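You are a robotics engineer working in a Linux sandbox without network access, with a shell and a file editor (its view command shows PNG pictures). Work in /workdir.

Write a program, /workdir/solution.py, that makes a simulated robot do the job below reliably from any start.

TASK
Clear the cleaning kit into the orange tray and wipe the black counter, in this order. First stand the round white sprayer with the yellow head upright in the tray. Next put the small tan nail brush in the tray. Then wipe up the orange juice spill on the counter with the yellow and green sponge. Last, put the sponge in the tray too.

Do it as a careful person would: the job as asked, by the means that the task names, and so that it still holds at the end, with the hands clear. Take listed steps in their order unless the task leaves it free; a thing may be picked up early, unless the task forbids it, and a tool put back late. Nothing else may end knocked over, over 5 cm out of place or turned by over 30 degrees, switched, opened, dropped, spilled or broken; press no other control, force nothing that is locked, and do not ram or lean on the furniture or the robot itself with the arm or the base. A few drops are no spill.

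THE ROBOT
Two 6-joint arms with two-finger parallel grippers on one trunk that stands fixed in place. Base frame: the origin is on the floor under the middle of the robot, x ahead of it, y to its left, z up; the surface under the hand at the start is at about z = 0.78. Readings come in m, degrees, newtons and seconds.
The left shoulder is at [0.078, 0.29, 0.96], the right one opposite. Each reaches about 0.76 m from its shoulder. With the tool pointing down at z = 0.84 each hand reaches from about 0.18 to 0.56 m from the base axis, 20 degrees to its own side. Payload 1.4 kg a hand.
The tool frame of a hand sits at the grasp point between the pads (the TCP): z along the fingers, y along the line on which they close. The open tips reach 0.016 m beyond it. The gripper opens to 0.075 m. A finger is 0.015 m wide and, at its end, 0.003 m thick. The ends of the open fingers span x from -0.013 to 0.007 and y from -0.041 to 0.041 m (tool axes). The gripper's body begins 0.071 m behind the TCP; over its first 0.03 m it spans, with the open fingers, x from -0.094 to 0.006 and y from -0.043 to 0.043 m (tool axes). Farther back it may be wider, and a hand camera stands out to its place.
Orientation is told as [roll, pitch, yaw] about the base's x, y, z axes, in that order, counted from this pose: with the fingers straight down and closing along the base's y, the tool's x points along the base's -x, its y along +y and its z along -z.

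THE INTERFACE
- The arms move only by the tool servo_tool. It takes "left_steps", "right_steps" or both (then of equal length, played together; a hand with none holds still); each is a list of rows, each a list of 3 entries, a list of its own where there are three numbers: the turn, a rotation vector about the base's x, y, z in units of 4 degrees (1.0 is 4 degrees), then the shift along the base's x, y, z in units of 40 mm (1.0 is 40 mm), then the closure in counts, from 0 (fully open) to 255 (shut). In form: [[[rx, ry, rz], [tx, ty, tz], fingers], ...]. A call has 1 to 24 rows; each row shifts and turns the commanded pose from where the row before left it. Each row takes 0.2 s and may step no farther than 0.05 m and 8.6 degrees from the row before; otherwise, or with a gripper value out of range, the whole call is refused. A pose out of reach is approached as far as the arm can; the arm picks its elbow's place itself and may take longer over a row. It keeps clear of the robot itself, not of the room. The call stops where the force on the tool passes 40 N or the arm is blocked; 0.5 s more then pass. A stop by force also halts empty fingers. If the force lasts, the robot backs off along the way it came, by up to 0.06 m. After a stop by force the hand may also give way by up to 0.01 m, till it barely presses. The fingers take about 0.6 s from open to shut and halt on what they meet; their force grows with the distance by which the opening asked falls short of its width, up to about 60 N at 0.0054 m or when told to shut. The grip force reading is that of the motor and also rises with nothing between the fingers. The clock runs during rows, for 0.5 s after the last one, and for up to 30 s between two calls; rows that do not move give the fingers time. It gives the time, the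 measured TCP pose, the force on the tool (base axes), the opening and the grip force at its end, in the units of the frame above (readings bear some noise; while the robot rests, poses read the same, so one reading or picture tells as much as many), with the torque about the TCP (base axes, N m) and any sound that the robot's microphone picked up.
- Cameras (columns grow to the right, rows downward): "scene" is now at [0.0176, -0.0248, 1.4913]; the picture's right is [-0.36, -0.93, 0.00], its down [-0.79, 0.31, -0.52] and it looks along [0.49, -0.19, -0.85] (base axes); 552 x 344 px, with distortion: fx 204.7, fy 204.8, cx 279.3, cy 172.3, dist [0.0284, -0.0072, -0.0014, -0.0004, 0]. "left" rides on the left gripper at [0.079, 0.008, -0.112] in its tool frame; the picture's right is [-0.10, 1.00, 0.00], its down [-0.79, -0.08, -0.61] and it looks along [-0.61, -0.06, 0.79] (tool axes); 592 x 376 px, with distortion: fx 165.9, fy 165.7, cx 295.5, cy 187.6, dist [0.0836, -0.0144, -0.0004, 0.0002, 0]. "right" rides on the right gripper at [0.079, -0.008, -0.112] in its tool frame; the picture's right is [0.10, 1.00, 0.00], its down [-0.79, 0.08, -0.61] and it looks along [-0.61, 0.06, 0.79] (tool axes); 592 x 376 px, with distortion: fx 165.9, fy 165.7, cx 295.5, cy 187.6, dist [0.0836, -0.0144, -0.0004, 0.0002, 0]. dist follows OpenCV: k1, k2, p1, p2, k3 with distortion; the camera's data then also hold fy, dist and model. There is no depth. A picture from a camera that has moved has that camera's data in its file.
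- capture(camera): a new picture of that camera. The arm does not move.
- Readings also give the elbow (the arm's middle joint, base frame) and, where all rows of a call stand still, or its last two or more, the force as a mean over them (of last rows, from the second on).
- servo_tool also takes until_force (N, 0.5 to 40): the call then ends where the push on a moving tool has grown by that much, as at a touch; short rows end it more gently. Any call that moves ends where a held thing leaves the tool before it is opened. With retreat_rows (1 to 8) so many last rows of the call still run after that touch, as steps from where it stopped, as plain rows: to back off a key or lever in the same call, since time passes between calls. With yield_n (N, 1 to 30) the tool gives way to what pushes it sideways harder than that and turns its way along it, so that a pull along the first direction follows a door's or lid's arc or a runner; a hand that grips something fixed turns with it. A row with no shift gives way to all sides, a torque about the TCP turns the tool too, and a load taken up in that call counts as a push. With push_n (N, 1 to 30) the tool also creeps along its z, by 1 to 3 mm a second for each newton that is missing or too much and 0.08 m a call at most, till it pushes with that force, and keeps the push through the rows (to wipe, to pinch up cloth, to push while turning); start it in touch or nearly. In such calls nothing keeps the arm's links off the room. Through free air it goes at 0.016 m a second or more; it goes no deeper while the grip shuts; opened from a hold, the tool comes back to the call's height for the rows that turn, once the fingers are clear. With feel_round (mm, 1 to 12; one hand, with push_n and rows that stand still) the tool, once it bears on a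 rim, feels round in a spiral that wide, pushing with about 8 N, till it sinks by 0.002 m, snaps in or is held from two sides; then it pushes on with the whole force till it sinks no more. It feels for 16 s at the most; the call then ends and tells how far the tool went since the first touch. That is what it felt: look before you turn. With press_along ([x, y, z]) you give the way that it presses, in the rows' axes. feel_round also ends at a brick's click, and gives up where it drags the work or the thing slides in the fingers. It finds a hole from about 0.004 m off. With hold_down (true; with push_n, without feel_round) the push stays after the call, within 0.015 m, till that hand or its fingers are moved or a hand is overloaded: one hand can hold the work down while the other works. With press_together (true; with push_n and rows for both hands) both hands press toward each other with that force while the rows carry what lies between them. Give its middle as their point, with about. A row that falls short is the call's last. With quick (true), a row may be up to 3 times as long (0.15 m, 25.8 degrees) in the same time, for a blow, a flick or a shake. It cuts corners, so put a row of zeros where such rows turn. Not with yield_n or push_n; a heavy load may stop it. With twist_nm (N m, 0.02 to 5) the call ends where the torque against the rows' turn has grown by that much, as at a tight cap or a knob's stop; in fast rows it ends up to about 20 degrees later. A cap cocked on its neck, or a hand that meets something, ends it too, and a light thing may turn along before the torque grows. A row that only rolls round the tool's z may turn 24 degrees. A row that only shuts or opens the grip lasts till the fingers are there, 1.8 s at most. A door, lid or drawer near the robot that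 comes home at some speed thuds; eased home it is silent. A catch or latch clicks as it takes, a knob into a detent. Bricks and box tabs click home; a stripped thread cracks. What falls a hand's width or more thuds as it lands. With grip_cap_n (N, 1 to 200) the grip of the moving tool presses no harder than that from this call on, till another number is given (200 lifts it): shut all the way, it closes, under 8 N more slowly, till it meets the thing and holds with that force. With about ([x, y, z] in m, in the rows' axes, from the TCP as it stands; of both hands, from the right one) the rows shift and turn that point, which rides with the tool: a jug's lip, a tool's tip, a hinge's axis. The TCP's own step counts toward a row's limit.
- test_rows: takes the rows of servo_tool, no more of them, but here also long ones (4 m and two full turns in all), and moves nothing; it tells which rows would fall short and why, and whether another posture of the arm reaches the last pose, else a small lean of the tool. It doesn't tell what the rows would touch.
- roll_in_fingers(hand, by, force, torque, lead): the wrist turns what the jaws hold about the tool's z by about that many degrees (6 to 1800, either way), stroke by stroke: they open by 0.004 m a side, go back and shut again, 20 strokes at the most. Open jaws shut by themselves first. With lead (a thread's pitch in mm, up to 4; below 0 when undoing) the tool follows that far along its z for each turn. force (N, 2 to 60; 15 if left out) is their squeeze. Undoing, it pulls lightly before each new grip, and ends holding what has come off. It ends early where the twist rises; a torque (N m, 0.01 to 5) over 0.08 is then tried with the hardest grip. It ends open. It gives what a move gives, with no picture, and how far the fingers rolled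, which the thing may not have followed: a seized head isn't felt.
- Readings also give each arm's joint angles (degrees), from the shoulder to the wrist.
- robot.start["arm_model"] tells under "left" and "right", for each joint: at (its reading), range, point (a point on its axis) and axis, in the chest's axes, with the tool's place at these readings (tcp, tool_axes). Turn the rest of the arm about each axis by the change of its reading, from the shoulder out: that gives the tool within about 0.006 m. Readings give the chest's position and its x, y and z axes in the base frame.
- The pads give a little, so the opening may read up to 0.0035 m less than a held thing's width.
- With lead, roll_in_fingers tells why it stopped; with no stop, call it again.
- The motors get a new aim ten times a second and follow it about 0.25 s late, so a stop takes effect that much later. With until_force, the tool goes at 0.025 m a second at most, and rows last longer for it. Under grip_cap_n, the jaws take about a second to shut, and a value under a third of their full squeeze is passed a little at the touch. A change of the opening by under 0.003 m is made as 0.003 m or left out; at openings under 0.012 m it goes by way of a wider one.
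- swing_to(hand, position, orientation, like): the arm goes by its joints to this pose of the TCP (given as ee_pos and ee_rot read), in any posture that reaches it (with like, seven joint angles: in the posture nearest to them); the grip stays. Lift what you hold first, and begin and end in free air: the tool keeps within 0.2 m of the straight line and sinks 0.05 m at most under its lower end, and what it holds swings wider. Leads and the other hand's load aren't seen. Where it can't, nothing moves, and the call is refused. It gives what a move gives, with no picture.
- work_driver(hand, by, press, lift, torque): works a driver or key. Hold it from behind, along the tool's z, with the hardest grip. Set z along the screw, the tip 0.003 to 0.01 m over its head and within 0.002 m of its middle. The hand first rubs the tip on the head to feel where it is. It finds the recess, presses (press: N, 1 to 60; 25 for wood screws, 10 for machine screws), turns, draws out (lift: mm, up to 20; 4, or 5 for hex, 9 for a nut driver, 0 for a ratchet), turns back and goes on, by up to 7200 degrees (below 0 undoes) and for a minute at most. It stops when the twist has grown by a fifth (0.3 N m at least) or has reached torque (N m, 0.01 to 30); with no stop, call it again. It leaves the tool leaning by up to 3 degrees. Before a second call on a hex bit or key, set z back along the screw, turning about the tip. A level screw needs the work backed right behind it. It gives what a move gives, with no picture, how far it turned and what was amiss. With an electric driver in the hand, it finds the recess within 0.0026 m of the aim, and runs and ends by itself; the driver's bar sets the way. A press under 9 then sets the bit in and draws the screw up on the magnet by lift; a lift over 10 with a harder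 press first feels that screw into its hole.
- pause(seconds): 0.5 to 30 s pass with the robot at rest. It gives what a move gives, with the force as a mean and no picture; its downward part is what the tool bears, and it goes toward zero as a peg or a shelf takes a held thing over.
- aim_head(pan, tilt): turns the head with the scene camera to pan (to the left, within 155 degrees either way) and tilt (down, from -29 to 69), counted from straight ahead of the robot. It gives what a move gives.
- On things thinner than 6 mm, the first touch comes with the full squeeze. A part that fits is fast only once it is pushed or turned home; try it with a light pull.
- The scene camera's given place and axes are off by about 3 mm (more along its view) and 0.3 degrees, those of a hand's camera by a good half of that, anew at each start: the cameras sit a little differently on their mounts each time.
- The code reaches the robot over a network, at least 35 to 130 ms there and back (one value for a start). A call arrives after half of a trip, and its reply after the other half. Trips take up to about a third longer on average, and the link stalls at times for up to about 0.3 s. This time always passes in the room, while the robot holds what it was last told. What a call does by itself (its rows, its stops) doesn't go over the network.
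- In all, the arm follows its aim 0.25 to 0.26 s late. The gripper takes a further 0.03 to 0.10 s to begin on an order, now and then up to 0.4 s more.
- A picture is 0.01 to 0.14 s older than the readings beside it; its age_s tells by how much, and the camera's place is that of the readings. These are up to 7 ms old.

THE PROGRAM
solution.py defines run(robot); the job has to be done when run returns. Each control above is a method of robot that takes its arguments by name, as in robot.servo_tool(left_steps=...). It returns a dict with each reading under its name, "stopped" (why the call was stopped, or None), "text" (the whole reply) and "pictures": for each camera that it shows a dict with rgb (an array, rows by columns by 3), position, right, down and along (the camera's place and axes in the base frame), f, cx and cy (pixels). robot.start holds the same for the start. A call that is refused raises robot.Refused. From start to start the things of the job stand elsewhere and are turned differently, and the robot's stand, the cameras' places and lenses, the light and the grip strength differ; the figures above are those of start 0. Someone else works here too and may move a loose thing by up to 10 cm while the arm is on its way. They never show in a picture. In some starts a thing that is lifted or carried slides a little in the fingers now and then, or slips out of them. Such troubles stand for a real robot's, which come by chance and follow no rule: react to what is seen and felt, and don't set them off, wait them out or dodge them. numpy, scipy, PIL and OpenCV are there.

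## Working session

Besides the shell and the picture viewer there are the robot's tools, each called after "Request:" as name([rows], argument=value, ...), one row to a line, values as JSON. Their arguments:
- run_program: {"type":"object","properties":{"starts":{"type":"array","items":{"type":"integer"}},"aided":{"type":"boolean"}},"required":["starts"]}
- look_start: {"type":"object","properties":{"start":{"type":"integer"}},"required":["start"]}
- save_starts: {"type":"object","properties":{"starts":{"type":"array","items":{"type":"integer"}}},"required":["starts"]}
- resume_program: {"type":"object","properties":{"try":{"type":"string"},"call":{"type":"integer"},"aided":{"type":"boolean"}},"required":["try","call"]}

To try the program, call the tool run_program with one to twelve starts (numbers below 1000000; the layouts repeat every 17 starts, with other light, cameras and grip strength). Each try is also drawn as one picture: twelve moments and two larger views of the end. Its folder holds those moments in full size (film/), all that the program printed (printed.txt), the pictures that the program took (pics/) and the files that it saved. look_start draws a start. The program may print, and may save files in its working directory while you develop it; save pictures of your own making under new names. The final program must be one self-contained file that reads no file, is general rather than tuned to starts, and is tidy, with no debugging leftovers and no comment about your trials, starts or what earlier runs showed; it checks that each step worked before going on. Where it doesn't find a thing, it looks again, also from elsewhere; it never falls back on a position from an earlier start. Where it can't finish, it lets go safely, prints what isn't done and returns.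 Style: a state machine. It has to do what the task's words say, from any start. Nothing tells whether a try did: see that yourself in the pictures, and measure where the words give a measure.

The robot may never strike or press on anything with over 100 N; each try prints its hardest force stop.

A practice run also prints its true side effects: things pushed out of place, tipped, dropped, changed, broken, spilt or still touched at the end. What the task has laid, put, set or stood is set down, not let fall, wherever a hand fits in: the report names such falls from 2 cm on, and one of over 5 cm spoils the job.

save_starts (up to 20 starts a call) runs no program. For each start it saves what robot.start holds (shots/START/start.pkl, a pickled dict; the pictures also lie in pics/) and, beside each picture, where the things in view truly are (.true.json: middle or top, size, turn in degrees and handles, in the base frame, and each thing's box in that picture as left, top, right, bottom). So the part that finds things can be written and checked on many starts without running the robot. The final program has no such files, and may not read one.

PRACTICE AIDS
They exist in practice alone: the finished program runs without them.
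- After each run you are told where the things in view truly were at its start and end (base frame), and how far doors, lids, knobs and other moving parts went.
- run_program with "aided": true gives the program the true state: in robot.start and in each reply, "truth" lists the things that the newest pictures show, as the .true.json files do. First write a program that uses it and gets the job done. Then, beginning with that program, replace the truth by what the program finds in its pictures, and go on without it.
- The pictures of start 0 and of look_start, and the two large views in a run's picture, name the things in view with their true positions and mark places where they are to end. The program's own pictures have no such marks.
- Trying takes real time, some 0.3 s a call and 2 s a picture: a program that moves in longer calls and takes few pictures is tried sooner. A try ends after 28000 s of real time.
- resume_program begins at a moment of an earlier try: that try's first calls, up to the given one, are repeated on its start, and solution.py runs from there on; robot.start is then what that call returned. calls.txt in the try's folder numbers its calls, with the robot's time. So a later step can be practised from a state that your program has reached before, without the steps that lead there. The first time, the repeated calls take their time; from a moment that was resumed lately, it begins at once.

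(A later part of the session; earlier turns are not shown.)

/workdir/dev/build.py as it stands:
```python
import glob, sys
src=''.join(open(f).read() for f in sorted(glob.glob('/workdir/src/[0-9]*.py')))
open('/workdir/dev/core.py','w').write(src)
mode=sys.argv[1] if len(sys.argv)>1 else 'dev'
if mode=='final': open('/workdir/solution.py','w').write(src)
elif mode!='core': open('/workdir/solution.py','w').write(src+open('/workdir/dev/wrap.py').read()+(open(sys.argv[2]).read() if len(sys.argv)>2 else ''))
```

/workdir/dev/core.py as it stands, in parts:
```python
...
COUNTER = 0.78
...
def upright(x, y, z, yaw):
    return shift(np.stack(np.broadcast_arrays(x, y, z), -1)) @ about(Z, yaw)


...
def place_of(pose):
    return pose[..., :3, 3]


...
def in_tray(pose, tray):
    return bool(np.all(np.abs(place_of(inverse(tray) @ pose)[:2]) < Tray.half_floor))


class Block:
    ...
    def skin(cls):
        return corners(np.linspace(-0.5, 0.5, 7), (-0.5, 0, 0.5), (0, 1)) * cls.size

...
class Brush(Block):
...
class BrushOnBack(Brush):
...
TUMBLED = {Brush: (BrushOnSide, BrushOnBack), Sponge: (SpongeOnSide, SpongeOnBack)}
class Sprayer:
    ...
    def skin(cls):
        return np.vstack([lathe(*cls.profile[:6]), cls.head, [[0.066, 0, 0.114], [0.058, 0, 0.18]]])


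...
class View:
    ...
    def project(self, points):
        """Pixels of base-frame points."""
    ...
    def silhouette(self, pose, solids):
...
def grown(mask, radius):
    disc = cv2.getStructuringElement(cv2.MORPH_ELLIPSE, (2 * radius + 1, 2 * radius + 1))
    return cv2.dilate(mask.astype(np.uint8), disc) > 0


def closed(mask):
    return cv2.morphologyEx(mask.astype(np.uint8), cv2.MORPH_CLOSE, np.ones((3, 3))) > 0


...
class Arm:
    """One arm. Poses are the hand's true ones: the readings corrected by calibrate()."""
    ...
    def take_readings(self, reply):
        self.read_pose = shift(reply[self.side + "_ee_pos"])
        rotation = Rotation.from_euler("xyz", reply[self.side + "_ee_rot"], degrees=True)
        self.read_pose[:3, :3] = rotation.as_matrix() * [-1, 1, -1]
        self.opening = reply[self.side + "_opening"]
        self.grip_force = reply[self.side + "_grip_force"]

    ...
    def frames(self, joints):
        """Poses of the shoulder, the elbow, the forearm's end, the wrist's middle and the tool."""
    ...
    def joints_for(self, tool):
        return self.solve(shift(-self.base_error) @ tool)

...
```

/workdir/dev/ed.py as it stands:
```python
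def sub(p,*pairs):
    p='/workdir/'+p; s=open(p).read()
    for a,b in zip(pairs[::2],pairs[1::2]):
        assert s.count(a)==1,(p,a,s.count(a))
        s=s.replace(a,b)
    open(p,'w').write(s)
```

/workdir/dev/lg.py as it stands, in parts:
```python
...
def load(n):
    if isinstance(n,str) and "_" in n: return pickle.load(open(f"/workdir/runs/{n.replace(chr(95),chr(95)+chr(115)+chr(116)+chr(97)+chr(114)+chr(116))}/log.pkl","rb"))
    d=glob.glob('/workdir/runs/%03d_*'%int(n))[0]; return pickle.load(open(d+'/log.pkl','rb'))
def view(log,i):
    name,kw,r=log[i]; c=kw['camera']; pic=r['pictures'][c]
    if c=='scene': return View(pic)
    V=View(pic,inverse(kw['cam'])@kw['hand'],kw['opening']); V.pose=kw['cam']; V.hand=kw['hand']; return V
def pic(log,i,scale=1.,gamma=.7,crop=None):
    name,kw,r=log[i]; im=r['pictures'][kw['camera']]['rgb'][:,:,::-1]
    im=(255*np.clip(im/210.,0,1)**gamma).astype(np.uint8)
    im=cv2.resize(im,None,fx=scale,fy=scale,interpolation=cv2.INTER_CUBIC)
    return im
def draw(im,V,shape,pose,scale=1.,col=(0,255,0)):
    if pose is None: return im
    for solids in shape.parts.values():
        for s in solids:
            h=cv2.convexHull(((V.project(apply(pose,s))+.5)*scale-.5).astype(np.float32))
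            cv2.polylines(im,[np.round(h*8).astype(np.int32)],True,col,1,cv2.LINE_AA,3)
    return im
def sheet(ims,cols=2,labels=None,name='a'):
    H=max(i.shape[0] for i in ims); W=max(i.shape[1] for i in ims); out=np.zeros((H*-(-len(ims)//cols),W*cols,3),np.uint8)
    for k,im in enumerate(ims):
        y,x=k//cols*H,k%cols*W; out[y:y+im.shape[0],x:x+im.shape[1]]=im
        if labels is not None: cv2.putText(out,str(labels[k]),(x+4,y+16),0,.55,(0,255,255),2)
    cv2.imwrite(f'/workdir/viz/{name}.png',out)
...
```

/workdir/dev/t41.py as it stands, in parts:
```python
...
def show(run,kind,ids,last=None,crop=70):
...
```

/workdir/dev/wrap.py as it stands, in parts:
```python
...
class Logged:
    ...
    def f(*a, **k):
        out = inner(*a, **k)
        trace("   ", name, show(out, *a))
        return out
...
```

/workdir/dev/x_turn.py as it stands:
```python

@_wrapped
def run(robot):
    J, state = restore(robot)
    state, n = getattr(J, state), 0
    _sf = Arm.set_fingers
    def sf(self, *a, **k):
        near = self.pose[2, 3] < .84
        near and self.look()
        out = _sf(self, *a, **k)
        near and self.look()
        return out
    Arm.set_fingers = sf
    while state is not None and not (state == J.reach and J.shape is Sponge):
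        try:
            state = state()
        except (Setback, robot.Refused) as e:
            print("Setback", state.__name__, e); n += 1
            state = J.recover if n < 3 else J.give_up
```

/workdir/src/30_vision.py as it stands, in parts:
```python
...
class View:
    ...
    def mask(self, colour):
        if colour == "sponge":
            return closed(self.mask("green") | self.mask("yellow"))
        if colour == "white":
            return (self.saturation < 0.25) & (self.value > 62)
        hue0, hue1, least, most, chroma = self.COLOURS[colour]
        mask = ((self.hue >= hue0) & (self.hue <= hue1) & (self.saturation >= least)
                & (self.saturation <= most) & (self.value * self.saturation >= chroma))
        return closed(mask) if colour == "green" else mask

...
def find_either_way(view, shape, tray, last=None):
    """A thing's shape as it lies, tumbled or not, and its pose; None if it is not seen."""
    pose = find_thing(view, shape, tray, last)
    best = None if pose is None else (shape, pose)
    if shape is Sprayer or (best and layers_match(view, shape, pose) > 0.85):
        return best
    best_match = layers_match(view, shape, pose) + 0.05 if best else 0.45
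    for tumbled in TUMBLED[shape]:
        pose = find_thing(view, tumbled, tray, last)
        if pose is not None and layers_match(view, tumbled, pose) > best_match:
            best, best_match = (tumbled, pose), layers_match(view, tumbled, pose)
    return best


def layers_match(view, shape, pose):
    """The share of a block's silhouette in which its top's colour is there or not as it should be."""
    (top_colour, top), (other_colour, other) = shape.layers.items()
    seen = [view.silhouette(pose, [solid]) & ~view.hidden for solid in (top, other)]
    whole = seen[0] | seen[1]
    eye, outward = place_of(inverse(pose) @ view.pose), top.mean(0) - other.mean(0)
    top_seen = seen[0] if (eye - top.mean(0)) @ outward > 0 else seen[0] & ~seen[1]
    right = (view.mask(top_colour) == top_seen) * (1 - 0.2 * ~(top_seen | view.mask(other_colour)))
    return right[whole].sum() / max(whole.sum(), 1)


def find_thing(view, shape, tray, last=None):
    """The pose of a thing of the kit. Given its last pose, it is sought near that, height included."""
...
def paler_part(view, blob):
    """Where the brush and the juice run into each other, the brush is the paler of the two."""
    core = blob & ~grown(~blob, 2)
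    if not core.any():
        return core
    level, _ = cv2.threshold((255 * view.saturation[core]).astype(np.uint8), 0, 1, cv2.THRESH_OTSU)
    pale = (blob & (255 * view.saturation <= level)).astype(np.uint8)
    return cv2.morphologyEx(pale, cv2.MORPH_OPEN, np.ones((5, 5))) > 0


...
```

View /workdir/viz/a.png

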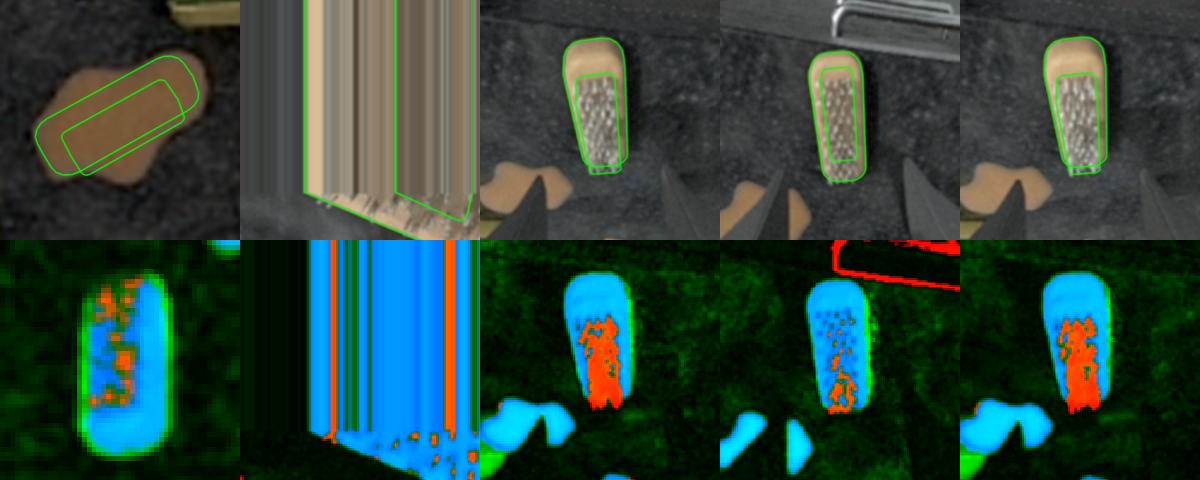

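```bash
cd /workdir; python3 - <<'E'
import sys; sys.path.insert(0,'/workdir/dev')
from lg import *
import glob
A=[];B=[];W=[]
for d in sorted(glob.glob('/workdir/runs/02[01]_*')+glob.glob('/workdir/runs/01[48]_*')):
    log=pickle.load(open(d+'/log.pkl','rb'))
    st=[s[1] for e in log for s in e[1].get('states',[])]
    i=[i for i,e in enumerate(log) if e[0]=='capture' and e[1]['camera']=='scene'][0]; V=view(log,i)
    sp=[s['spill'] for s in st if s['spill']]; br=[s['things']['Brush'] for s in st if 'Brush' in s['things']]
    if not sp or not br: continue
    m=np.zeros(V.value.shape,bool); m[tuple(np.round(V.project(sp[0]['outset'])).astype(int).T[::-1])]=True; m=closed(m); m&=~grown(~m,2)
    b=V.silhouette(br[0],Brush.parts['tan']); b&=~grown(~b,2)
    s=V.saturation[m]; lv,_=cv2.threshold((255*s).astype(np.uint8),0,1,cv2.THRESH_OTSU)
    A.append(s[255*s>lv].mean()-s[255*s<=lv].mean()); B.append(np.median(s)-np.median(V.saturation[b])); W.append(np.median(V.value[b])/np.median(V.value[m]))
print(np.sort(A).round(3)); print(np.sort(B).round(3)); print(np.sort(W).round(2))
E
```

```text
[0.051 0.052 0.054 0.054 0.054 0.056 0.056 0.058 0.058 0.059 0.06  0.06  0.062 0.062 0.064 0.064 0.065 0.066 0.066 0.066 0.066 0.067 0.067 0.07  0.072 0.072 0.073 0.074 0.079 0.082 0.085
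 0.086 0.36  0.366]
[0.125 0.126 0.128 0.13  0.13  0.131 0.133 0.133 0.133 0.133 0.133 0.135 0.135 0.136 0.137 0.138 0.138 0.138 0.138 0.139 0.139 0.139 0.14  0.141 0.142 0.143 0.143 0.143 0.144 0.145 0.146
 0.149 0.15  0.151]
[1.42 1.43 1.44 1.45 1.45 1.45 1.45 1.45 1.45 1.46 1.47 1.47 1.48 1.48 1.48 1.49 1.5  1.5  1.5  1.5  1.5  1.5  1.51 1.51 1.51 1.52 1.52 1.53 1.53 1.53 1.53 1.54 1.54 1.54]
```

```bash
cd /workdir; python3 - <<'E'
import sys,re; sys.path.insert(0,'/workdir/dev')
from ed import sub
sub('src/30_vision.py','''    pale = (blob & (255 * view.saturation <= level)).astype(np.uint8)
    return cv2.morphologyEx(pale, cv2.MORPH_OPEN, np.ones((5, 5))) > 0
''','''    pale = blob & (255 * view.saturation <= level)
    pale = cv2.morphologyEx(pale.astype(np.uint8), cv2.MORPH_OPEN, np.ones((5, 5))) > 0
    if not pale.any() or not (core & ~pale).any():
        return pale
    return pale & (np.percentile(view.value[pale], 70) > 1.2 * np.median(view.value[core & ~pale]))
''',
'''the brush is the paler of the two."""''','''the brush is the paler and brighter one."""''',
'''    right = (view.mask(top_colour) == top_seen) * (1 - 0.2 * ~(top_seen | view.mask(other_colour)))
    return right[whole].sum() / max(whole.sum(), 1)
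''','''    if not whole.any():
        return 0.0
    coloured = view.mask(top_colour)
    bare = ~coloured & ~view.mask(other_colour)
    if top_colour == "tan":   # the wood shows through the bristles, but paler
        coloured &= view.saturation > 0.84 * np.percentile(view.saturation[whole], 80)
    return np.mean(((coloured == top_seen) * (1 - 0.2 * (bare & ~top_seen)))[whole])
''')
E
python3 dev/build.py core; python3 - <<'E'
import sys; sys.path.insert(0,'/workdir/dev')
from t41 import *
show('023_3003',Brush,[5,8,11,14],(.33,.29)); show('021_3003',Brush,[67,69],(.33,.29)); show('022_3003',Brush,[12,32],(.33,.29))
E
cat > dev/t42.py <<'E'
"""all upright sightings in logged runs: is the block still classed as upright, at the same place?"""
import sys; sys.path.insert(0,'/workdir/dev')
from lg import *
import glob,core,os,collections
from multiprocessing import Pool
def one(d):
    log=pickle.load(open(d+'/log.pkl','rb')); out=[]; st=None
    for i,e in enumerate(log):
        if e[0]=='capture' and st and 'Tray' in (nx:=[s[1] for f in log[i:] for s in f[1].get('states',[])]+[st[1]])[0]['things']:
            T=nx[0]['things']
            if e[1]['camera']=='scene' and st[0]=='survey': jobs=[(k,None) for k in(Brush,Sponge) if k.__name__ in T]
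            elif st[0] in('reach','grasp') and st[1]['shape'] in('Brush','Sponge') and not e[1].get('load') and e[1]['hand'][2,3]>.825 and st[1]['shape'] in T: jobs=[(getattr(core,st[1]['shape']),T[st[1]['shape']])]
            else: jobs=[]
            for k,l in jobs:
                V=view(log,i); f=find_either_way(V,k,T['Tray'],l); tag=(k.__name__,e[1]['camera'],in_tray(T[k.__name__],T['Tray']))
                ok=f is not None and f[0] is k and np.linalg.norm(place_of(f[1]-T[k.__name__])[:2])<.02
                out.append((tag,layers_match(V,*f) if ok else -1,os.path.basename(d),i,f and f[0].__name__))
        for s in e[1].get('states',[]): st=s
    return out
if __name__=='__main__':
    ds=[d for p in sys.argv[1:] for d in sorted(glob.glob('/workdir/runs/%s_*'%p))]
    R=sum(Pool(os.cpu_count()).map(one,ds),[]); G=collections.defaultdict(list)
    for r in R: G[r[0]].append(r[1])
    for k,v in sorted(G.items()): v=np.array(v); print(k,len(v),'bad',(v<0).sum(),np.percentile(v[v>=0],[0,10,50]).round(2) if (v>=0).any() else '')
    print([(r[0][0],)+r[2:] for r in R if r[1]<0][:25])
E
OMP_NUM_THREADS=1 python3 dev/t42.py 020 021
```

```text
023_3003 5 scene Brush (0.438 0.217 y126) 0.83 | BrushOnSide None False | BrushOnBack (0.333 0.291 y-167) 0.85 => Brush 1.2s
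023_3003 8 left Brush (0.331 0.294 y12) 0.60 | BrushOnSide None False | BrushOnBack (0.354 0.325 y103) 0.58 => Brush 0.5s
023_3003 11 left Brush None False | BrushOnSide None False | BrushOnBack (0.327 0.294 y13) 0.89 => BrushOnBack 0.5s
023_3003 14 left Brush (0.329 0.294 y12) 0.50 | BrushOnSide None False | BrushOnBack (0.329 0.294 y-168) 0.85 => BrushOnBack 0.6s
021_3003 67 scene Brush None False | BrushOnSide None False | BrushOnBack (0.333 0.291 y13) 0.85 => BrushOnBack 1.1s
021_3003 69 scene Brush (0.329 0.286 y13) 0.43 | BrushOnSide (0.328 0.295 y-177) 0.53 | BrushOnBack (0.334 0.291 y13) 0.84 => BrushOnBack 1.2s
022_3003 12 left Brush None False | BrushOnSide (0.321 0.300 y41) 0.58 | BrushOnBack (0.327 0.292 y-169) 0.84 => BrushOnBack 0.4s
022_3003 32 scene Brush (0.376 -0.011 y90) 0.08 | BrushOnSide (0.372 -0.011 y-90) 0.45 | BrushOnBack (0.384 -0.010 y-96) 0.59 => BrushOnBack 0.9s
('Brush', 'left', False) 65 bad 13 [0.57 0.8  0.93]
('Brush', 'scene', False) 65 bad 12 [0.83 0.85 0.94]
('Brush', 'scene', True) 51 bad 44 [0.19 0.21 0.26]
('Sponge', 'left', False) 56 bad 0 [0.84 0.9  0.92]
('Sponge', 'scene', False) 95 bad 0 [0.82 0.84 0.89]
('Sponge', 'scene', True) 21 bad 0 [0.66 0.67 0.75]
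[('Brush', '020_start17', 73, 'BrushOnBack'), ('Brush', '020_start17', 101, 'BrushOnBack'), ('Brush', '020_start20', 77, 'BrushOnBack'), ('Brush', '020_start20', 120, 'BrushOnBack'), ('Brush', '020_start21', 73, 'BrushOnBack'), ('Brush', '020_start21', 104, 'BrushOnBack'), ('Brush', '020_start21', 146, 'BrushOnBack'), ('Brush', '020_start22', 71, 'BrushOnBack'), ('Brush', '020_start22', 106, 'BrushOnBack'), ('Brush', '020_start22', 152, 'BrushOnBack'), ('Brush', '020_start23', 76, 'BrushOnBack'), ('Brush', '020_start23', 129, 'BrushOnBack'), ('Brush', '020_start25', 76, 'BrushOnBack'), ('Brush', '020_start25', 127, 'BrushOnBack'), ('Brush', '020_start27', 82, 'BrushOnBack'), ('Brush', '020_start27', 112, 'BrushOnBack'), ('Brush', '020_start33', 73, 'BrushOnBack'), ('Brush', '020_start33', 103, 'BrushOnBack'), ('Brush', '020_start36', 52, 'BrushOnBack'), ('Brush', '020_start36', 73, 'BrushOnBack'), ('Brush', '020_start36', 84, 'BrushOnBack'), ('Brush', '020_start36', 128, 'BrushOnBack'), ('Brush', '020_start53', 53, 'BrushOnBack'), ('Brush', '020_start53', 74, 'BrushOnBack'), ('Brush', '020_start53', 85, 'BrushOnBack')]
```

```bash
cd /workdir; python3 - <<'E'
import sys; sys.path.insert(0,'/workdir/dev')
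from lg import *
import glob
S={'scene':([],[]),'left':([],[])}
for d in sorted(glob.glob('/workdir/runs/02[01]_*')+glob.glob('/workdir/runs/01[48]_*')):
    if '3003' in d: continue
    log=pickle.load(open(d+'/log.pkl','rb'))
    st=[(i,s[0],s[1]) for i,e in enumerate(log) for s in e[1].get('states',[])]
    sp=[s['spill'] for _,_,s in st if s['spill']]
    if not sp: continue
    for n,name,s in st:
        if s['shape']!='Brush' or name not in('reach','grasp'): continue
        i=[i for i in range(n+1) if log[i][0]=='capture'][-1]; V=view(log,i); c=log[i][1]['camera']
        if (c=='scene')!=(name=='reach'): continue
        b=V.silhouette(s['things']['Brush'],Brush.parts['tan'])&V.mask('tan')
        m=V.silhouette(np.eye(4),[sp[0]['outset']])&V.mask('tan')&~grown(b,3)
        S[c][0].append(np.median(V.saturation[b]))
        if m.sum()>100: S[c][1].append(np.median(V.saturation[m]))
for c in S: print(c,[np.percentile(v,[0,5,50,95,100]).round(2) for v in S[c]])
E
```

```text
scene [array([0.29, 0.44, 0.48, 0.49, 0.5 ]), array([0.53, 0.54, 0.6 , 0.62, 0.63])]
left [array([0.39, 0.42, 0.48, 0.49, 0.5 ]), array([0.49, 0.53, 0.56, 0.6 , 0.63])]
```

```bash
cd /workdir; python3 - <<'E'
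import sys,re; sys.path.insert(0,'/workdir/dev')
from ed import sub
sub('src/30_vision.py','''    if not whole.any():
        return 0.0
    coloured = view.mask(top_colour)
    bare = ~coloured & ~view.mask(other_colour)
    if top_colour == "tan":   # the wood shows through the bristles, but paler
        coloured &= view.saturation > 0.84 * np.percentile(view.saturation[whole], 80)
    return np.mean(((coloured == top_seen) * (1 - 0.2 * (bare & ~top_seen)))[whole])
''','''    if not whole.any():
        return 0.0
    coloured = view.mask(top_colour)
    worth = 1 - 0.2 * ~(top_seen | coloured | view.mask(other_colour))
    if top_colour == "tan" and coloured[whole].any():
        # The wood looks paler through the bristles, and the juice is of a deeper colour.
        tones = view.saturation[whole & coloured]
        coloured &= view.saturation > 0.84 * np.percentile(tones, 80)
        worth *= 1 - 3 * max(np.median(tones) - 0.5, 0)
    return np.mean(((coloured == top_seen) * worth)[whole])
''',
'''    best = None if pose is None else (shape, pose)
    if shape is Sprayer or (best and layers_match(view, shape, pose) > 0.85):
        return best
    best_match = layers_match(view, shape, pose) + 0.05 if best else 0.45
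    for tumbled in TUMBLED[shape]:
        pose = find_thing(view, tumbled, tray, last)
        if pose is not None and layers_match(view, tumbled, pose) > best_match:
            best, best_match = (tumbled, pose), layers_match(view, tumbled, pose)
    return best
''','''    if shape is Sprayer or (pose is not None and in_tray(pose, tray)):
        return None if pose is None else (shape, pose)
    best, best_match = None, 0.6
    for way in (shape, *TUMBLED[shape]):
        pose = find_thing(view, way, tray, last) if way.tumbled else pose
        match = 0.0 if pose is None else layers_match(view, way, pose) + 0.05 * (not way.tumbled)
        if match > best_match:
            best, best_match = (way, pose), match
        if match > 0.9:
            break
    return best
''')
E
python3 dev/build.py core; sed -i 's/if r\[1\]<0\]\[:25\]/if r[1]<0.72 and not r[0][2] and "3003" not in r[2]][:25]/; s/+r\[2:\] for/+(round(r[1],2),)+r[2:] for/' dev/t42.py; OMP_NUM_THREADS=1 python3 dev/t42.py 018 020 021
```

```text
('Brush', 'left', False) 77 bad 16 [0.57 0.79 0.93]
('Brush', 'scene', False) 74 bad 17 [0.83 0.9  0.94]
('Brush', 'scene', True) 94 bad 0 [0.34 0.5  0.71]
('Sponge', 'left', False) 66 bad 0 [0.84 0.9  0.92]
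('Sponge', 'scene', False) 109 bad 0 [0.82 0.84 0.89]
('Sponge', 'scene', True) 24 bad 0 [0.66 0.67 0.74]
[('Brush', -1, '018_start13', 50, 'Brush'), ('Brush', -1, '018_start19', 56, 'BrushOnBack'), ('Brush', -1, '018_start2', 56, 'BrushOnBack'), ('Brush', np.float64(0.66), '018_start6', 54, 'Brush'), ('Brush', -1, '020_start36', 52, 'BrushOnBack'), ('Brush', -1, '020_start53', 53, 'BrushOnBack'), ('Brush', -1, '021_start11011', 49, 'BrushOnBack'), ('Brush', -1, '021_start11011', 52, 'BrushOnBack'), ('Brush', -1, '021_start11011', 70, 'Brush'), ('Brush', np.float64(0.59), '021_start12012', 52, 'Brush'), ('Brush', np.float64(0.7), '021_start8008', 52, 'Brush')]
```

```bash
cd /workdir; python3 - <<'E'
import sys; sys.path.insert(0,'/workdir/dev')
from t41 import *
ims=[]
for r,i in(('018_19',56),('020_36',52),('021_11011',52),('018_6',54),('021_12012',52),('021_8008',52)):
    log=load(r); P=[s[1] for e in log[i:] for s in e[1].get('states',[])][0]['things']['Brush']
    ims+=show(r,Brush,[i],tuple(P[:2,3]),90)
    V=view(log,i); c=V.project(place_of(P)[None]+[0,0,.015])[0]; r=90
    m=np.dstack([V.mask('tan')*255,np.clip((V.saturation-.2)*600,0,255),V.mask('white')*255]).astype(np.uint8)
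    ims.append(cv2.resize(cv2.getRectSubPix(m,(2*r,2*r),tuple(map(float,c.round()))),(240,240),interpolation=0))
sheet(ims,4)
E
```

```text
018_19 56 left Brush (0.384 0.265 y98) 0.53 | BrushOnSide None False | BrushOnBack (0.386 0.260 y-82) 0.72 => BrushOnBack 0.5s
020_36 52 left Brush (0.383 0.259 y97) 0.43 | BrushOnSide None False | BrushOnBack (0.385 0.253 y-83) 0.73 => BrushOnBack 0.5s
021_11011 52 left Brush (0.306 0.185 y68) 0.33 | BrushOnSide None False | BrushOnBack (0.304 0.178 y69) 0.84 => BrushOnBack 0.5s
018_6 54 left Brush (0.424 0.287 y114) 0.66 | BrushOnSide None False | BrushOnBack None False => Brush 0.6s
021_12012 52 left Brush (0.362 0.182 y105) 0.59 | BrushOnSide None False | BrushOnBack (0.363 0.176 y107) 0.55 => Brush 0.5s
021_8008 52 left Brush (0.361 0.318 y108) 0.70 | BrushOnSide None False | BrushOnBack (0.364 0.311 y108) 0.52 => Brush 0.5s
```

View /workdir/viz/a.png

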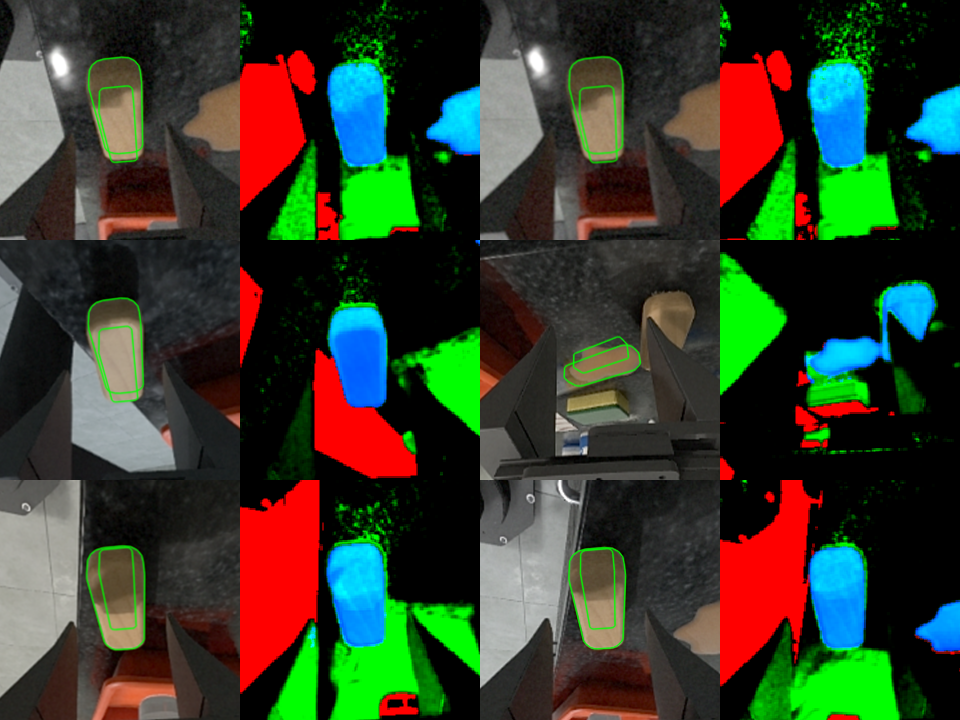

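```bash
cd /workdir; python3 - <<'E'
import sys; sys.path.insert(0,'/workdir/dev')
from t41 import *
def rough(V):
    b=cv2.GaussianBlur(V.value,(0,0),1.5); return cv2.GaussianBlur(np.abs(V.value-b)/(b+1),(0,0),1.5)
for r,i,P in(('018_19',56,0),('020_36',52,0),('021_11011',52,0),('021_11011',49,0),('021_12012',52,0),('021_8008',52,0),('023_3003',11,1),('023_3003',14,1),('022_3003',12,1),('023_3003',5,1),('021_3003',69,1),('021_8008',39,0)):
    log=load(r); P=upright(.329,.293,COUNTER,12) if P else [s[1] for e in log[i:] for s in e[1].get('states',[])][0]['things']['Brush']
    V=view(log,i); h=V.silhouette(P,[BrushOnBack.layers['white']]); print(r,i,log[i][1]['camera'],np.percentile(rough(V)[h],[10,25,50,75]).round(3))
E
```

```text
018_19 56 left [0.007 0.008 0.014 0.025]
020_36 52 left [0.007 0.009 0.016 0.023]
021_11011 52 left [0.003 0.005 0.007 0.012]
021_11011 49 left [0.003 0.005 0.007 0.012]
021_12012 52 left [0.007 0.009 0.013 0.024]
021_8008 52 left [0.005 0.008 0.012 0.021]
023_3003 11 left [0.046 0.054 0.067 0.085]
023_3003 14 left [0.039 0.048 0.06  0.073]
022_3003 12 left [0.043 0.055 0.073 0.099]
023_3003 5 scene [0.047 0.052 0.068 0.159]
021_3003 69 scene [0.06  0.08  0.095 0.157]Traceback (most recent call last):
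  File "<stdin>", line 7, in <module>
  File "/workdir/dev/lg.py", line 9, in view
    name,kw,r=log[i]; c=kw['camera']; pic=r['pictures'][c]
                        ~~^^^^^^^^^^
KeyError: 'camera'
```

```bash
cd /workdir; python3 - <<'E'
import sys,re; sys.path.insert(0,'/workdir/dev')
from ed import sub
sub('src/30_vision.py','''        # The wood looks paler through the bristles, and the juice is of a deeper colour.
        tones = view.saturation[whole & coloured]
        coloured &= view.saturation > 0.84 * np.percentile(tones, 80)
''','''        # Through the bristles the wood looks paler and rough; the juice is of a deeper colour.
        tones = view.saturation[whole & coloured]
        coloured &= (view.saturation > 0.84 * np.percentile(tones, 80)) | ~view.mask("rough")
''',
'''        if colour == "white":
''','''        if colour == "rough":
            smooth = cv2.GaussianBlur(self.value, (0, 0), 1.5) + 1e-3
            return cv2.GaussianBlur(np.abs(self.value / smooth - 1), (0, 0), 1.5) > 0.028
        if colour == "white":
''')
E
python3 dev/build.py core; OMP_NUM_THREADS=1 python3 dev/t42.py 014 018 020 021;python3 dev/mk.py 021_3003 66 dev/x_turn.py | cut -c1-60
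```

```text
('Brush', 'left', False) 96 bad 10 [0.61 0.81 0.93]
('Brush', 'scene', False) 100 bad 17 [0.83 0.9  0.94]
('Brush', 'scene', True) 133 bad 0 [0.47 0.61 0.73]
('Sponge', 'left', False) 94 bad 6 [0.84 0.9  0.92]
('Sponge', 'scene', False) 157 bad 7 [0.82 0.84 0.89]
('Sponge', 'scene', True) 31 bad 0 [0.65 0.67 0.75]
[('Sponge', -1, '014_start6', 92, 'SpongeOnSide'), ('Sponge', -1, '014_start6', 95, 'SpongeOnSide'), ('Sponge', -1, '014_start6', 100, 'SpongeOnSide'), ('Sponge', -1, '014_start6', 103, 'SpongeOnSide'), ('Sponge', -1, '014_start6', 108, 'SpongeOnSide'), ('Sponge', -1, '014_start6', 111, 'SpongeOnSide'), ('Sponge', -1, '014_start6', 116, 'SpongeOnSide'), ('Sponge', -1, '014_start6', 119, 'SpongeOnSide'), ('Sponge', -1, '014_start6', 124, 'SpongeOnSide'), ('Sponge', -1, '014_start6', 127, 'SpongeOnSide'), ('Sponge', -1, '014_start6', 132, 'SpongeOnSide'), ('Sponge', -1, '014_start6', 135, 'SpongeOnSide'), ('Sponge', -1, '014_start6', 140, 'SpongeOnSide'), ('Brush', -1, '018_start13', 50, 'Brush'), ('Brush', np.float64(0.66), '018_start6', 54, 'Brush'), ('Brush', -1, '021_start11011', 70, 'Brush')]
state survey [(0, 'survey'), (4, 'calibrate'), (12, 'reach')
```

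Request:
resume_program(try="021_start3003", call=66)

```text
start 3003: the program ran to its end; ended at 275 s after 149 calls; force stops 1, the hardest at 44 N; side effects: nailbrush was dropped, not set down; sponge was laid on the spill, not wiped over it; nail brush was let fall 7 cm into its place; picture: runs/024_start3003/film.png
truly, at the start (base frame, m): water sprayer middle [0.41, -0.27, 0.851], turned -90.0 degrees; tray top [0.42, -0.03, 0.784], turned -90.0 degrees; nail brush middle [0.329, 0.246, 0.797], turned -170.0 degrees; sponge middle [0.564, 0.175, 0.796]; red trigger middle [0.41, -0.231, 0.924], turned to -0.0 degrees (shut 0.0, open 20.0); yellow spray head middle [0.41, -0.254, 0.88], turned -90.0 degrees; orange tray middle [0.42, -0.03, 0.809], turned -90.0 degrees; checked cloth middle [0.628, -0.184, 0.792], its own corners [[0.675, -0.123, 0.781], [0.551, -0.095, 0.781], [0.556, -0.281, 0.781], [0.668, -0.243, 0.781]], 52% lying open; red-striped cloth middle [0.665, 0.015, 0.781], its own corners [[0.554, 0.104, 0.782], [0.565, -0.089, 0.782], [0.775, -0.07, 0.781], [0.762, 0.12, 0.782]], 97% lying open
truly, at the end (base frame, m): water sprayer middle [0.452, -0.097, 0.855], turned -148.0 degrees; tray top [0.42, -0.03, 0.784], turned -90.0 degrees; nail brush middle [0.449, 0.29, 0.797], turned 85.0 degrees; sponge middle [0.564, 0.175, 0.796]; laundry capsule middle [0.591, 0.533, 0.794], turned 4.0 degrees; laundry capsule middle [0.589, 0.576, 0.794], turned -2.0 degrees; yellow spray head middle [0.466, -0.088, 0.884], turned -148.0 degrees; empty soap carton middle [0.606, 0.384, 0.797], turned -104.0 degrees
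truly, parts that move: red trigger turns from 0 (shut) to 20 (open) degrees: -0 at the start, -0 to -0 on the way, -0 at the end; top counter drawer slides from 0 (shut) to 420 (open) mm: 0 at the start, 0 to 0 on the way, 0 at the end; middle counter drawer slides from 0 (shut) to 420 (open) mm: 0 at the start, 0 to 0 on the way, 0 at the end; bathroom cleaner trigger turns from 0 (shut) to 20 (open) degrees: -0 at the start, -0 to -0 on the way, -0 at the end
Setback grasp the nail brush has been moved
Setback grasp the nail brush has been moved
Setback stow stopped in row 6 (left hand): the held thing left the tool; the commanded pose is now the measured one
Not done: put the nail brush in the tray; wipe up the juice; put the sponge in the tray
```

```bash
cd /workdir; sed -E 's/^(STATE [a-z_]+ [A-Za-z]+) .*(.Brush[A-Za-z]*.: .[^)]*\)).*/\1 \2/' runs/024_start3003/trace.txt | awk '/STATE/{st=$2} /STATE|look_cl|plan_c|plan_spot|SETB|stopped/{print; next} (st=="set_aside"||st=="stow") && /servo/{print}' | cut -c1-150 | head -75
```

```text
STATE survey Brush {'Tray': '(0.422 -0.036 0.780 y90 t0)', 'Sprayer': '(0.458 -0.104 0.784 y27 t0)', 'Sponge': '(0.566 0.168 0.780 y1 t0)'} juice None
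STATE reach BrushOnBack 'BrushOnBack': '(0.333 0.291 0.780 y-167 t0)
    look_closely BrushOnBack(0.329 0.293 0.780 y-168 t0)
STATE grasp BrushOnBack 'BrushOnBack': '(0.329 0.293 0.780 y-168 t0)
    look_closely BrushOnBack(0.329 0.294 0.780 y-168 t0)
STATE set_aside BrushOnBack 'BrushOnBack': '(0.329 0.294 0.780 y-168 t0)
    plan_counter_spot (0.343 0.266 0.796 y-123 t72)
  #22 t118.0 servo l x24  [0.325, 0.2855, 0.8372] [-69.4, 8.9, 59.7] [0.1, -0.1, 3.3] 0.0271 52.5  
  #23 t118.7 servo l x1  [0.3249, 0.2854, 0.8371] [-69.4, 8.9, 59.7] [0.8, 0.6, 2.1] 0.0271 52.0  
  #24 t119.6 servo l x1  [0.3264, 0.2849, 0.8324] [-70.3, 7.8, 58.4] [-0.5, 0.9, -0.4] 0.0271 52.4   err -0.6 0.2 0.7
  #26 t120.8 servo l x2  [0.326, 0.2836, 0.8248] [-70.4, 12.3, 59.0] [2.7, 1.7, 7.7] 0.0271 52.3   err 1.1 -4.7 -0.6
  #28 t121.8 servo l x2  [0.3249, 0.2819, 0.827] [-71.0, 12.1, 58.9] [4.3, 6.1, 13.0] 0.0271 51.8   err 3.4 -6.9 -1.4
  #29 t122.8 servo l x2  [0.3252, 0.2831, 0.8237] [-70.3, 12.5, 59.0] [4.7, 2.5, 14.2] 0.0271 52.2   err 2.0 -3.5 -0.6
  #30 t123.8 servo l x2  [0.325, 0.282, 0.8252] [-70.9, 12.2, 58.9] [8.0, 9.0, 20.8] 0.0271 52.0   err 3.2 -5.2 -0.7
  #31 t125.6 servo l x6  [0.3238, 0.2824, 0.8164] [-70.9, 17.3, 59.9] [9.8, 12.2, 28.7] 0.0271 51.9  ["left hand out of reach, approached as far as th
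  #33 t126.5 servo l x4  [0.3255, 0.284, 0.8236] [-72.4, 19.9, 60.4] [0.3, -0.9, -3.1] 0.0443 0.0 stopped in row 1 (left hand): the force on the tool 
  #35 t127.8 servo l x6  [0.314, 0.2924, 0.8286] [-72.2, 16.5, 59.5] [5.4, -4.1, -0.6] 0.0483 0.2  ["left hand out of reach, approached as far as the 
STATE survey BrushOnBack 'BrushOnBack': '(0.343 0.266 0.796 y-123 t72)
STATE reach BrushOnBack 'BrushOnBack': '(0.355 0.247 0.780 y55 t0)
    look_closely BrushOnBack(0.350 0.248 0.780 y55 t0)
STATE grasp BrushOnBack 'BrushOnBack': '(0.350 0.248 0.780 y55 t0)
    look_closely BrushOnBack(0.350 0.247 0.780 y55 t0)
STATE set_aside BrushOnBack 'BrushOnBack': '(0.350 0.247 0.780 y55 t0)
    plan_counter_spot (0.365 0.254 0.796 y-65 t72)
  #54 t154.2 servo l x24  [0.3741, 0.2576, 0.8711] [42.5, -19.5, -36.6] [3.7, -2.3, -0.8] 0.0271 52.1  ['stops so far: 1, the hardest at 44 N']
  #55 t157.2 servo l x12  [0.3481, 0.2523, 0.8303] [69.5, 2.5, -63.8] [0.8, -0.5, 1.9] 0.0271 52.5  ['stops so far: 1, the hardest at 44 N']
  #56 t158.0 servo l x1  [0.348, 0.2557, 0.8245] [70.4, 1.7, -63.2] [0.1, 2.0, -2.7] 0.0271 51.6  ['stops so far: 1, the hardest at 44 N'] err 1.3 -0.
  #58 t159.3 servo l x2  [0.352, 0.2527, 0.8146] [70.7, 1.1, -62.9] [0.9, -2.2, -0.3] 0.0271 52.1  ['stops so far: 1, the hardest at 44 N'] err -3.1 2
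  #60 t160.4 servo l x1  [0.3458, 0.2583, 0.8108] [70.3, 2.4, -63.1] [-0.1, 2.6, -1.3] 0.0271 52.0  ['stops so far: 1, the hardest at 44 N'] err 4.5 -
  #61 t161.1 servo l x1  [0.3516, 0.252, 0.8141] [70.6, 1.0, -63.0] [0.8, 0.9, -4.5] 0.0271 52.1  ['stops so far: 1, the hardest at 44 N'] err -3.6 2.
  #62 t161.9 servo l x1  [0.3473, 0.2559, 0.8121] [70.3, 2.1, -63.1] [0.6, 0.6, 1.1] 0.0271 52.0  ['stops so far: 1, the hardest at 44 N'] err 1.7 -0.
  #63 t163.5 servo l x5  [0.349, 0.2545, 0.7967] [70.7, 1.5, -62.8] [-0.5, 0.1, 3.5] 0.0271 51.7  ['stops so far: 1, the hardest at 44 N'] err -0.3 1.
  #65 t165.2 servo l x4  [0.3491, 0.255, 0.8003] [72.0, 1.3, -62.2] [-0.2, 0.8, 3.8] 0.0479 0.0  ['stops so far: 1, the hardest at 44 N']
  #67 t166.7 servo l x6  [0.3272, 0.2358, 0.8114] [70.8, -1.2, -62.7] [8.5, 4.1, -3.8] 0.0481 0.0  ["left hand out of reach, approached as far as the 
STATE survey BrushOnBack 'BrushOnBack': '(0.365 0.254 0.796 y-65 t72)
STATE reach BrushOnSide 'BrushOnSide': '(0.351 0.247 0.780 y-67 t0)
    look_closely BrushOnSide(0.349 0.248 0.780 y-67 t0)
STATE grasp BrushOnSide 'BrushOnSide': '(0.349 0.248 0.780 y-67 t0)
    look_closely BrushOnSide(0.349 0.248 0.780 y-67 t0)
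STATE set_aside BrushOnSide 'BrushOnSide': '(0.349 0.248 0.780 y-67 t0)
    plan_counter_spot (0.365 0.255 0.794 y-67 t72)
  #93 t203.6 servo l x24  [0.3481, 0.2549, 0.8279] [69.6, 2.5, -66.8] [0.0, -0.7, 2.5] 0.033 52.2  ['stops so far: 1, the hardest at 44 N']
  #94 t204.3 servo l x1  [0.3483, 0.253, 0.8231] [70.0, 0.4, -66.0] [-0.2, -0.4, 3.1] 0.033 51.7  ['stops so far: 1, the hardest at 44 N'] err -1.5 -0
  #96 t205.4 servo l x2  [0.3465, 0.2559, 0.8121] [69.7, 1.9, -66.0] [-0.2, 1.8, 3.1] 0.033 52.2  ['stops so far: 1, the hardest at 44 N'] err 1.7 1.1
  #98 t207.1 servo l x5  [0.3466, 0.2565, 0.7951] [69.9, 1.7, -66.0] [-1.3, -1.5, 3.6] 0.033 52.4  ['stops so far: 1, the hardest at 44 N'] err 2.3 1.
  #100 t208.8 servo l x4  [0.348, 0.2566, 0.7979] [70.8, 1.0, -65.7] [-2.0, -1.3, 2.9] 0.0481 0.0  ['stops so far: 1, the hardest at 44 N']
  #102 t210.1 servo l x6  [0.3324, 0.249, 0.8098] [71.2, -1.0, -64.7] [6.8, 3.9, -2.8] 0.0481 0.0  ["left hand out of reach, approached as far as the 
STATE survey BrushOnSide 'BrushOnSide': '(0.365 0.255 0.794 y-67 t72)
STATE reach Brush 'Brush': '(0.349 0.248 0.780 y116 t0)
    look_closely Brush(0.414 0.310 0.777 y139 t0)
    look_closely Brush(0.427 0.301 0.769 y140 t0)
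STATE grasp Brush 'Brush': '(0.427 0.301 0.780 y140 t0)
    look_closely Brush(0.417 0.310 0.776 y139 t0)
SETBACK the nail brush has been moved
STATE recover Brush 'Brush': '(0.417 0.310 0.780 y139 t0)
STATE survey Brush 'Brush': '(0.417 0.310 0.780 y139 t0)
STATE reach Brush 'Brush': '(0.418 0.311 0.780 y141 t0)
    look_closely Brush(0.427 0.300 0.769 y140 t0)
STATE grasp Brush 'Brush': '(0.427 0.300 0.780 y140 t0)
    look_closely Brush(0.416 0.311 0.777 y139 t0)
SETBACK the nail brush has been moved
STATE recover Brush 'Brush': '(0.416 0.311 0.780 y139 t0)
STATE survey Brush 'Brush': '(0.416 0.311 0.780 y139 t0)
STATE reach Brush 'Brush': '(0.418 0.311 0.780 y141 t0)
    look_closely Brush(0.424 0.303 0.774 y139 t0)
STATE grasp Brush 'Brush': '(0.424 0.303 0.780 y139 t0)
    look_closely Brush(0.416 0.310 0.777 y138 t0)
STATE stow Brush 'Brush': '(0.416 0.310 0.780 y138 t0)
    plan_spot (0.467 0.019 0.784 y90 t0)
  #148 t272.0 servo l x14  [0.4551, 0.2507, 0.892] [-5.8, -16.6, -50.1] [0.0, 0.9, -0.1] 0.0 38.1 stopped in row 6 (left hand): the held thing left th
SETBACK stopped in row 6 (left hand): the held thing left the tool; the commanded pose is now the measured one
STATE give_up Brush 'Brush': '(0.416 0.310 0.780 y138 t0)
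```

```bash
cd /workdir; grep -h -m1 find_held runs/021_start{6006,8008,12012}/trace.txt; python3 - <<'E'
import sys; sys.path.insert(0,'/workdir/dev')
from lg import *
log=load('024_3003')
for i in (24,26,31,35,63,67,98,102):
    r=log[i][2]; print(i,r['left_joint angles'],r['left_elbow'],[l[:150] for l in r['text'].split('\n') if 'out of reach' in l])
class R: start=load('021_3003')[0][2]
A=Arm(R,'left'); d=[s[1] for e in log for s in e[1].get('states',[])][0]['arms']['left']; A.joint_error,A.base_error=d['joint_error'],d['base_error']; print(A.joint_error)
for i in (26,31,63,98):
    A.take_readings(log[i][2]); print(i,[(place_of(f)+A.base_error).round(3).tolist() for f in A.frames(A.joints_for(A.pose))[2:]],A.skin(A.pose,.03)[:,2].min().round(3))
sheet([pic(log,i,.7) for i in (27,32,34,64,66,101)],3)
E
```

```text
    find_held (array([-0.0309,  0.6834,  0.1461]), array([ 0.0016, -0.0028,  0.0126]))
    find_held (array([-0.0961, -0.0772, -0.0635]), array([-0.0018, -0.0011,  0.0143]))
    find_held (array([-0.4187, -0.1273,  0.1143]), array([-0.0026, -0.0019,  0.0211]))
24 [-34.7, 31.0, 0.0, 165.9, -62.1, 28.3, 57.1] [0.1879, 0.389, 1.1859] []
26 [-34.9, 36.1, 0.0, 165.0, -65.5, 27.2, 60.8] [0.2042, 0.4, 1.1731] []
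31 [-35.4, 42.8, 0.0, 164.3, -71.3, 25.8, 65.4] [0.2231, 0.415, 1.1539] ["left hand out of reach, approached as far as the arm can: row 6 (row 6: the arm would meet the robot's body; short by 0.004 m and 1.0 degrees)"]
35 [-39.7, 36.4, 0.0, 164.9, -60.6, 22.3, 58.7] [0.1959, 0.4131, 1.172] ["left hand out of reach, approached as far as the arm can: row 3 (row 3: the arm would meet the robot's body; short by 0.011 m and 1.0 degrees)"]
63 [42.8, 42.1, 0.0, 155.3, -60.9, 152.9, -48.5] [0.2039, 0.166, 1.1559] []
67 [49.8, 33.6, 0.0, 155.3, -42.3, 156.8, -34.4] [0.1671, 0.1729, 1.18] ["left hand out of reach, approached as far as the arm can: row 4 (row 4: the arm would meet the robot's body; short by 0.009 m and 0.0 degrees)"]
98 [42.4, 43.6, 0.0, 158.3, -68.7, 149.9, -52.7] [0.209, 0.164, 1.151] []
102 [46.6, 37.1, 0.0, 159.6, -59.6, 153.9, -44.8] [0.183, 0.17, 1.171] ["left hand out of reach, approached as far as the arm can: row 3 (row 3: the arm would meet the robot's body; short by 0.01 m and 0.0 degrees)"]
[ 0.514  -0.3461 -0.252  -4.5215  0.5091 -3.2004]
26 [[0.159, 0.376, 0.919], [0.206, 0.408, 0.87], [0.314, 0.283, 0.823]] 0.788
31 [[0.157, 0.376, 0.904], [0.203, 0.408, 0.856], [0.311, 0.281, 0.815]] 0.771
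63 [[0.173, 0.17, 0.9], [0.213, 0.132, 0.851], [0.336, 0.241, 0.802]] 0.773
98 [[0.163, 0.18, 0.897], [0.205, 0.141, 0.852], [0.334, 0.243, 0.801]] 0.773
```

View /workdir/viz/a.png

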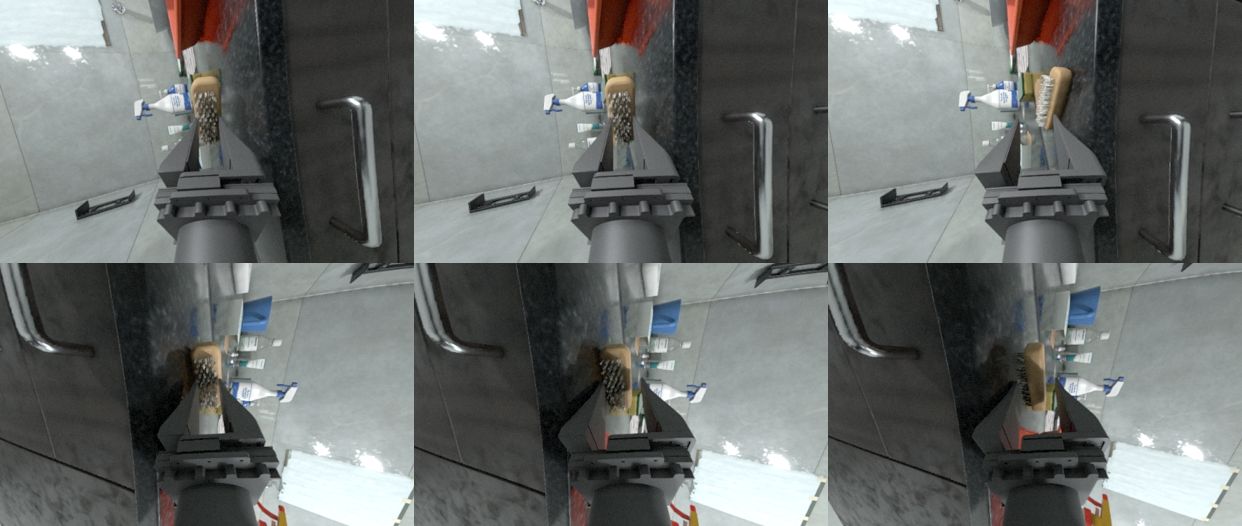

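```bash
cd /workdir; sed -n '/STATE grasp Sprayer/,/STATE survey/p' runs/021_start12012/trace.txt | tail -19 | cut -c1-130; python3 - <<'E'
import sys; sys.path.insert(0,'/workdir/dev')
from lg import *
ims=[]
for r in ('021_12012','021_9009'):
    log=load(r); ids=[i for i,e in enumerate(log) if e[0]=='capture' and e[1].get('load')=='Sprayer'][:2]
    for i in ids:
        V=view(log,i); ims.append(draw(pic(log,i,1.5),V,Sprayer,V.hand@log[i][1]['held'],1.5)[60:400,290:600])
sheet(ims,4)
E
```

```text
  #28 capture right
    find_held (array([-0.4187, -0.1273,  0.1143]), array([-0.0026, -0.0019,  0.0211]))
STATE stow Sprayer {'Tray': '(0.471 -0.024 0.780 y90 t0)', 'Sprayer': '(0.458 -0.266 0.780 y89 t0)', 'Brush': '(0.367 0.180 0.780 
    plan_spot (0.496 -0.089 0.784 y30 t0)
  #29 t40.9 servo r x15  [0.4947, -0.092, 1.0673] [-1.5, -29.3, 34.3] [-4.0, -3.0, -3.2] 0.0145 56.1  
  #30 capture right
    find_held (array([0.079 , 0.0201, 0.7589]), array([-0.002 ,  0.0003,  0.002 ]))
  #31 capture scene
    find_tray (0.471 -0.024 0.780 y90 t0)
  #32 t43.5 servo r x7  [0.4967, -0.0893, 1.0155] [-1.3, -29.9, 34.3] [6.6, 2.6, 1.6] 0.0145 56.3   err 1.0 0.5 3.5
  #33 capture right
    find_held (array([-0.0199, -0.587 ,  0.4893]), array([-0.0018, -0.0001,  0.0014]))
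  #34 t44.9 servo r x2  [0.4937, -0.0918, 1.0081] [-1.6, -31.5, 35.2] [11.0, 4.5, 3.1] 0.0145 56.0   err 0.7 -0.0 -1.2
  #35 capture right
    find_held (array([-0.0244,  0.0258,  0.3128]), array([-0.0002, -0.    ,  0.0001]))
  #36 t46.9 servo r x5  [0.4942, -0.091, 0.9938] [-1.3, -32.0, 35.3] [6.7, 4.0, 2.6] 0.0145 56.6   err -1.5 0.4 -2.8
  #37 t48.6 servo r x4  [0.4964, -0.0904, 0.9958] [-1.5, -32.8, 35.4] [4.4, 2.3, 1.1] 0.0505 0.0  
  #38 t50.4 servo r x6  [0.4472, -0.1203, 1.0136] [-1.4, -32.7, 35.3] [6.1, 2.9, 3.3] 0.0505 0.0   err -3.0 -0.1 -0.7
STATE survey Sprayer {'Tray': '(0.471 -0.024 0.780 y90 t0)', 'Sprayer': '(0.496 -0.089 0.784 y30 t0)', 'Brush': '(0.367 0.180 0.78
```

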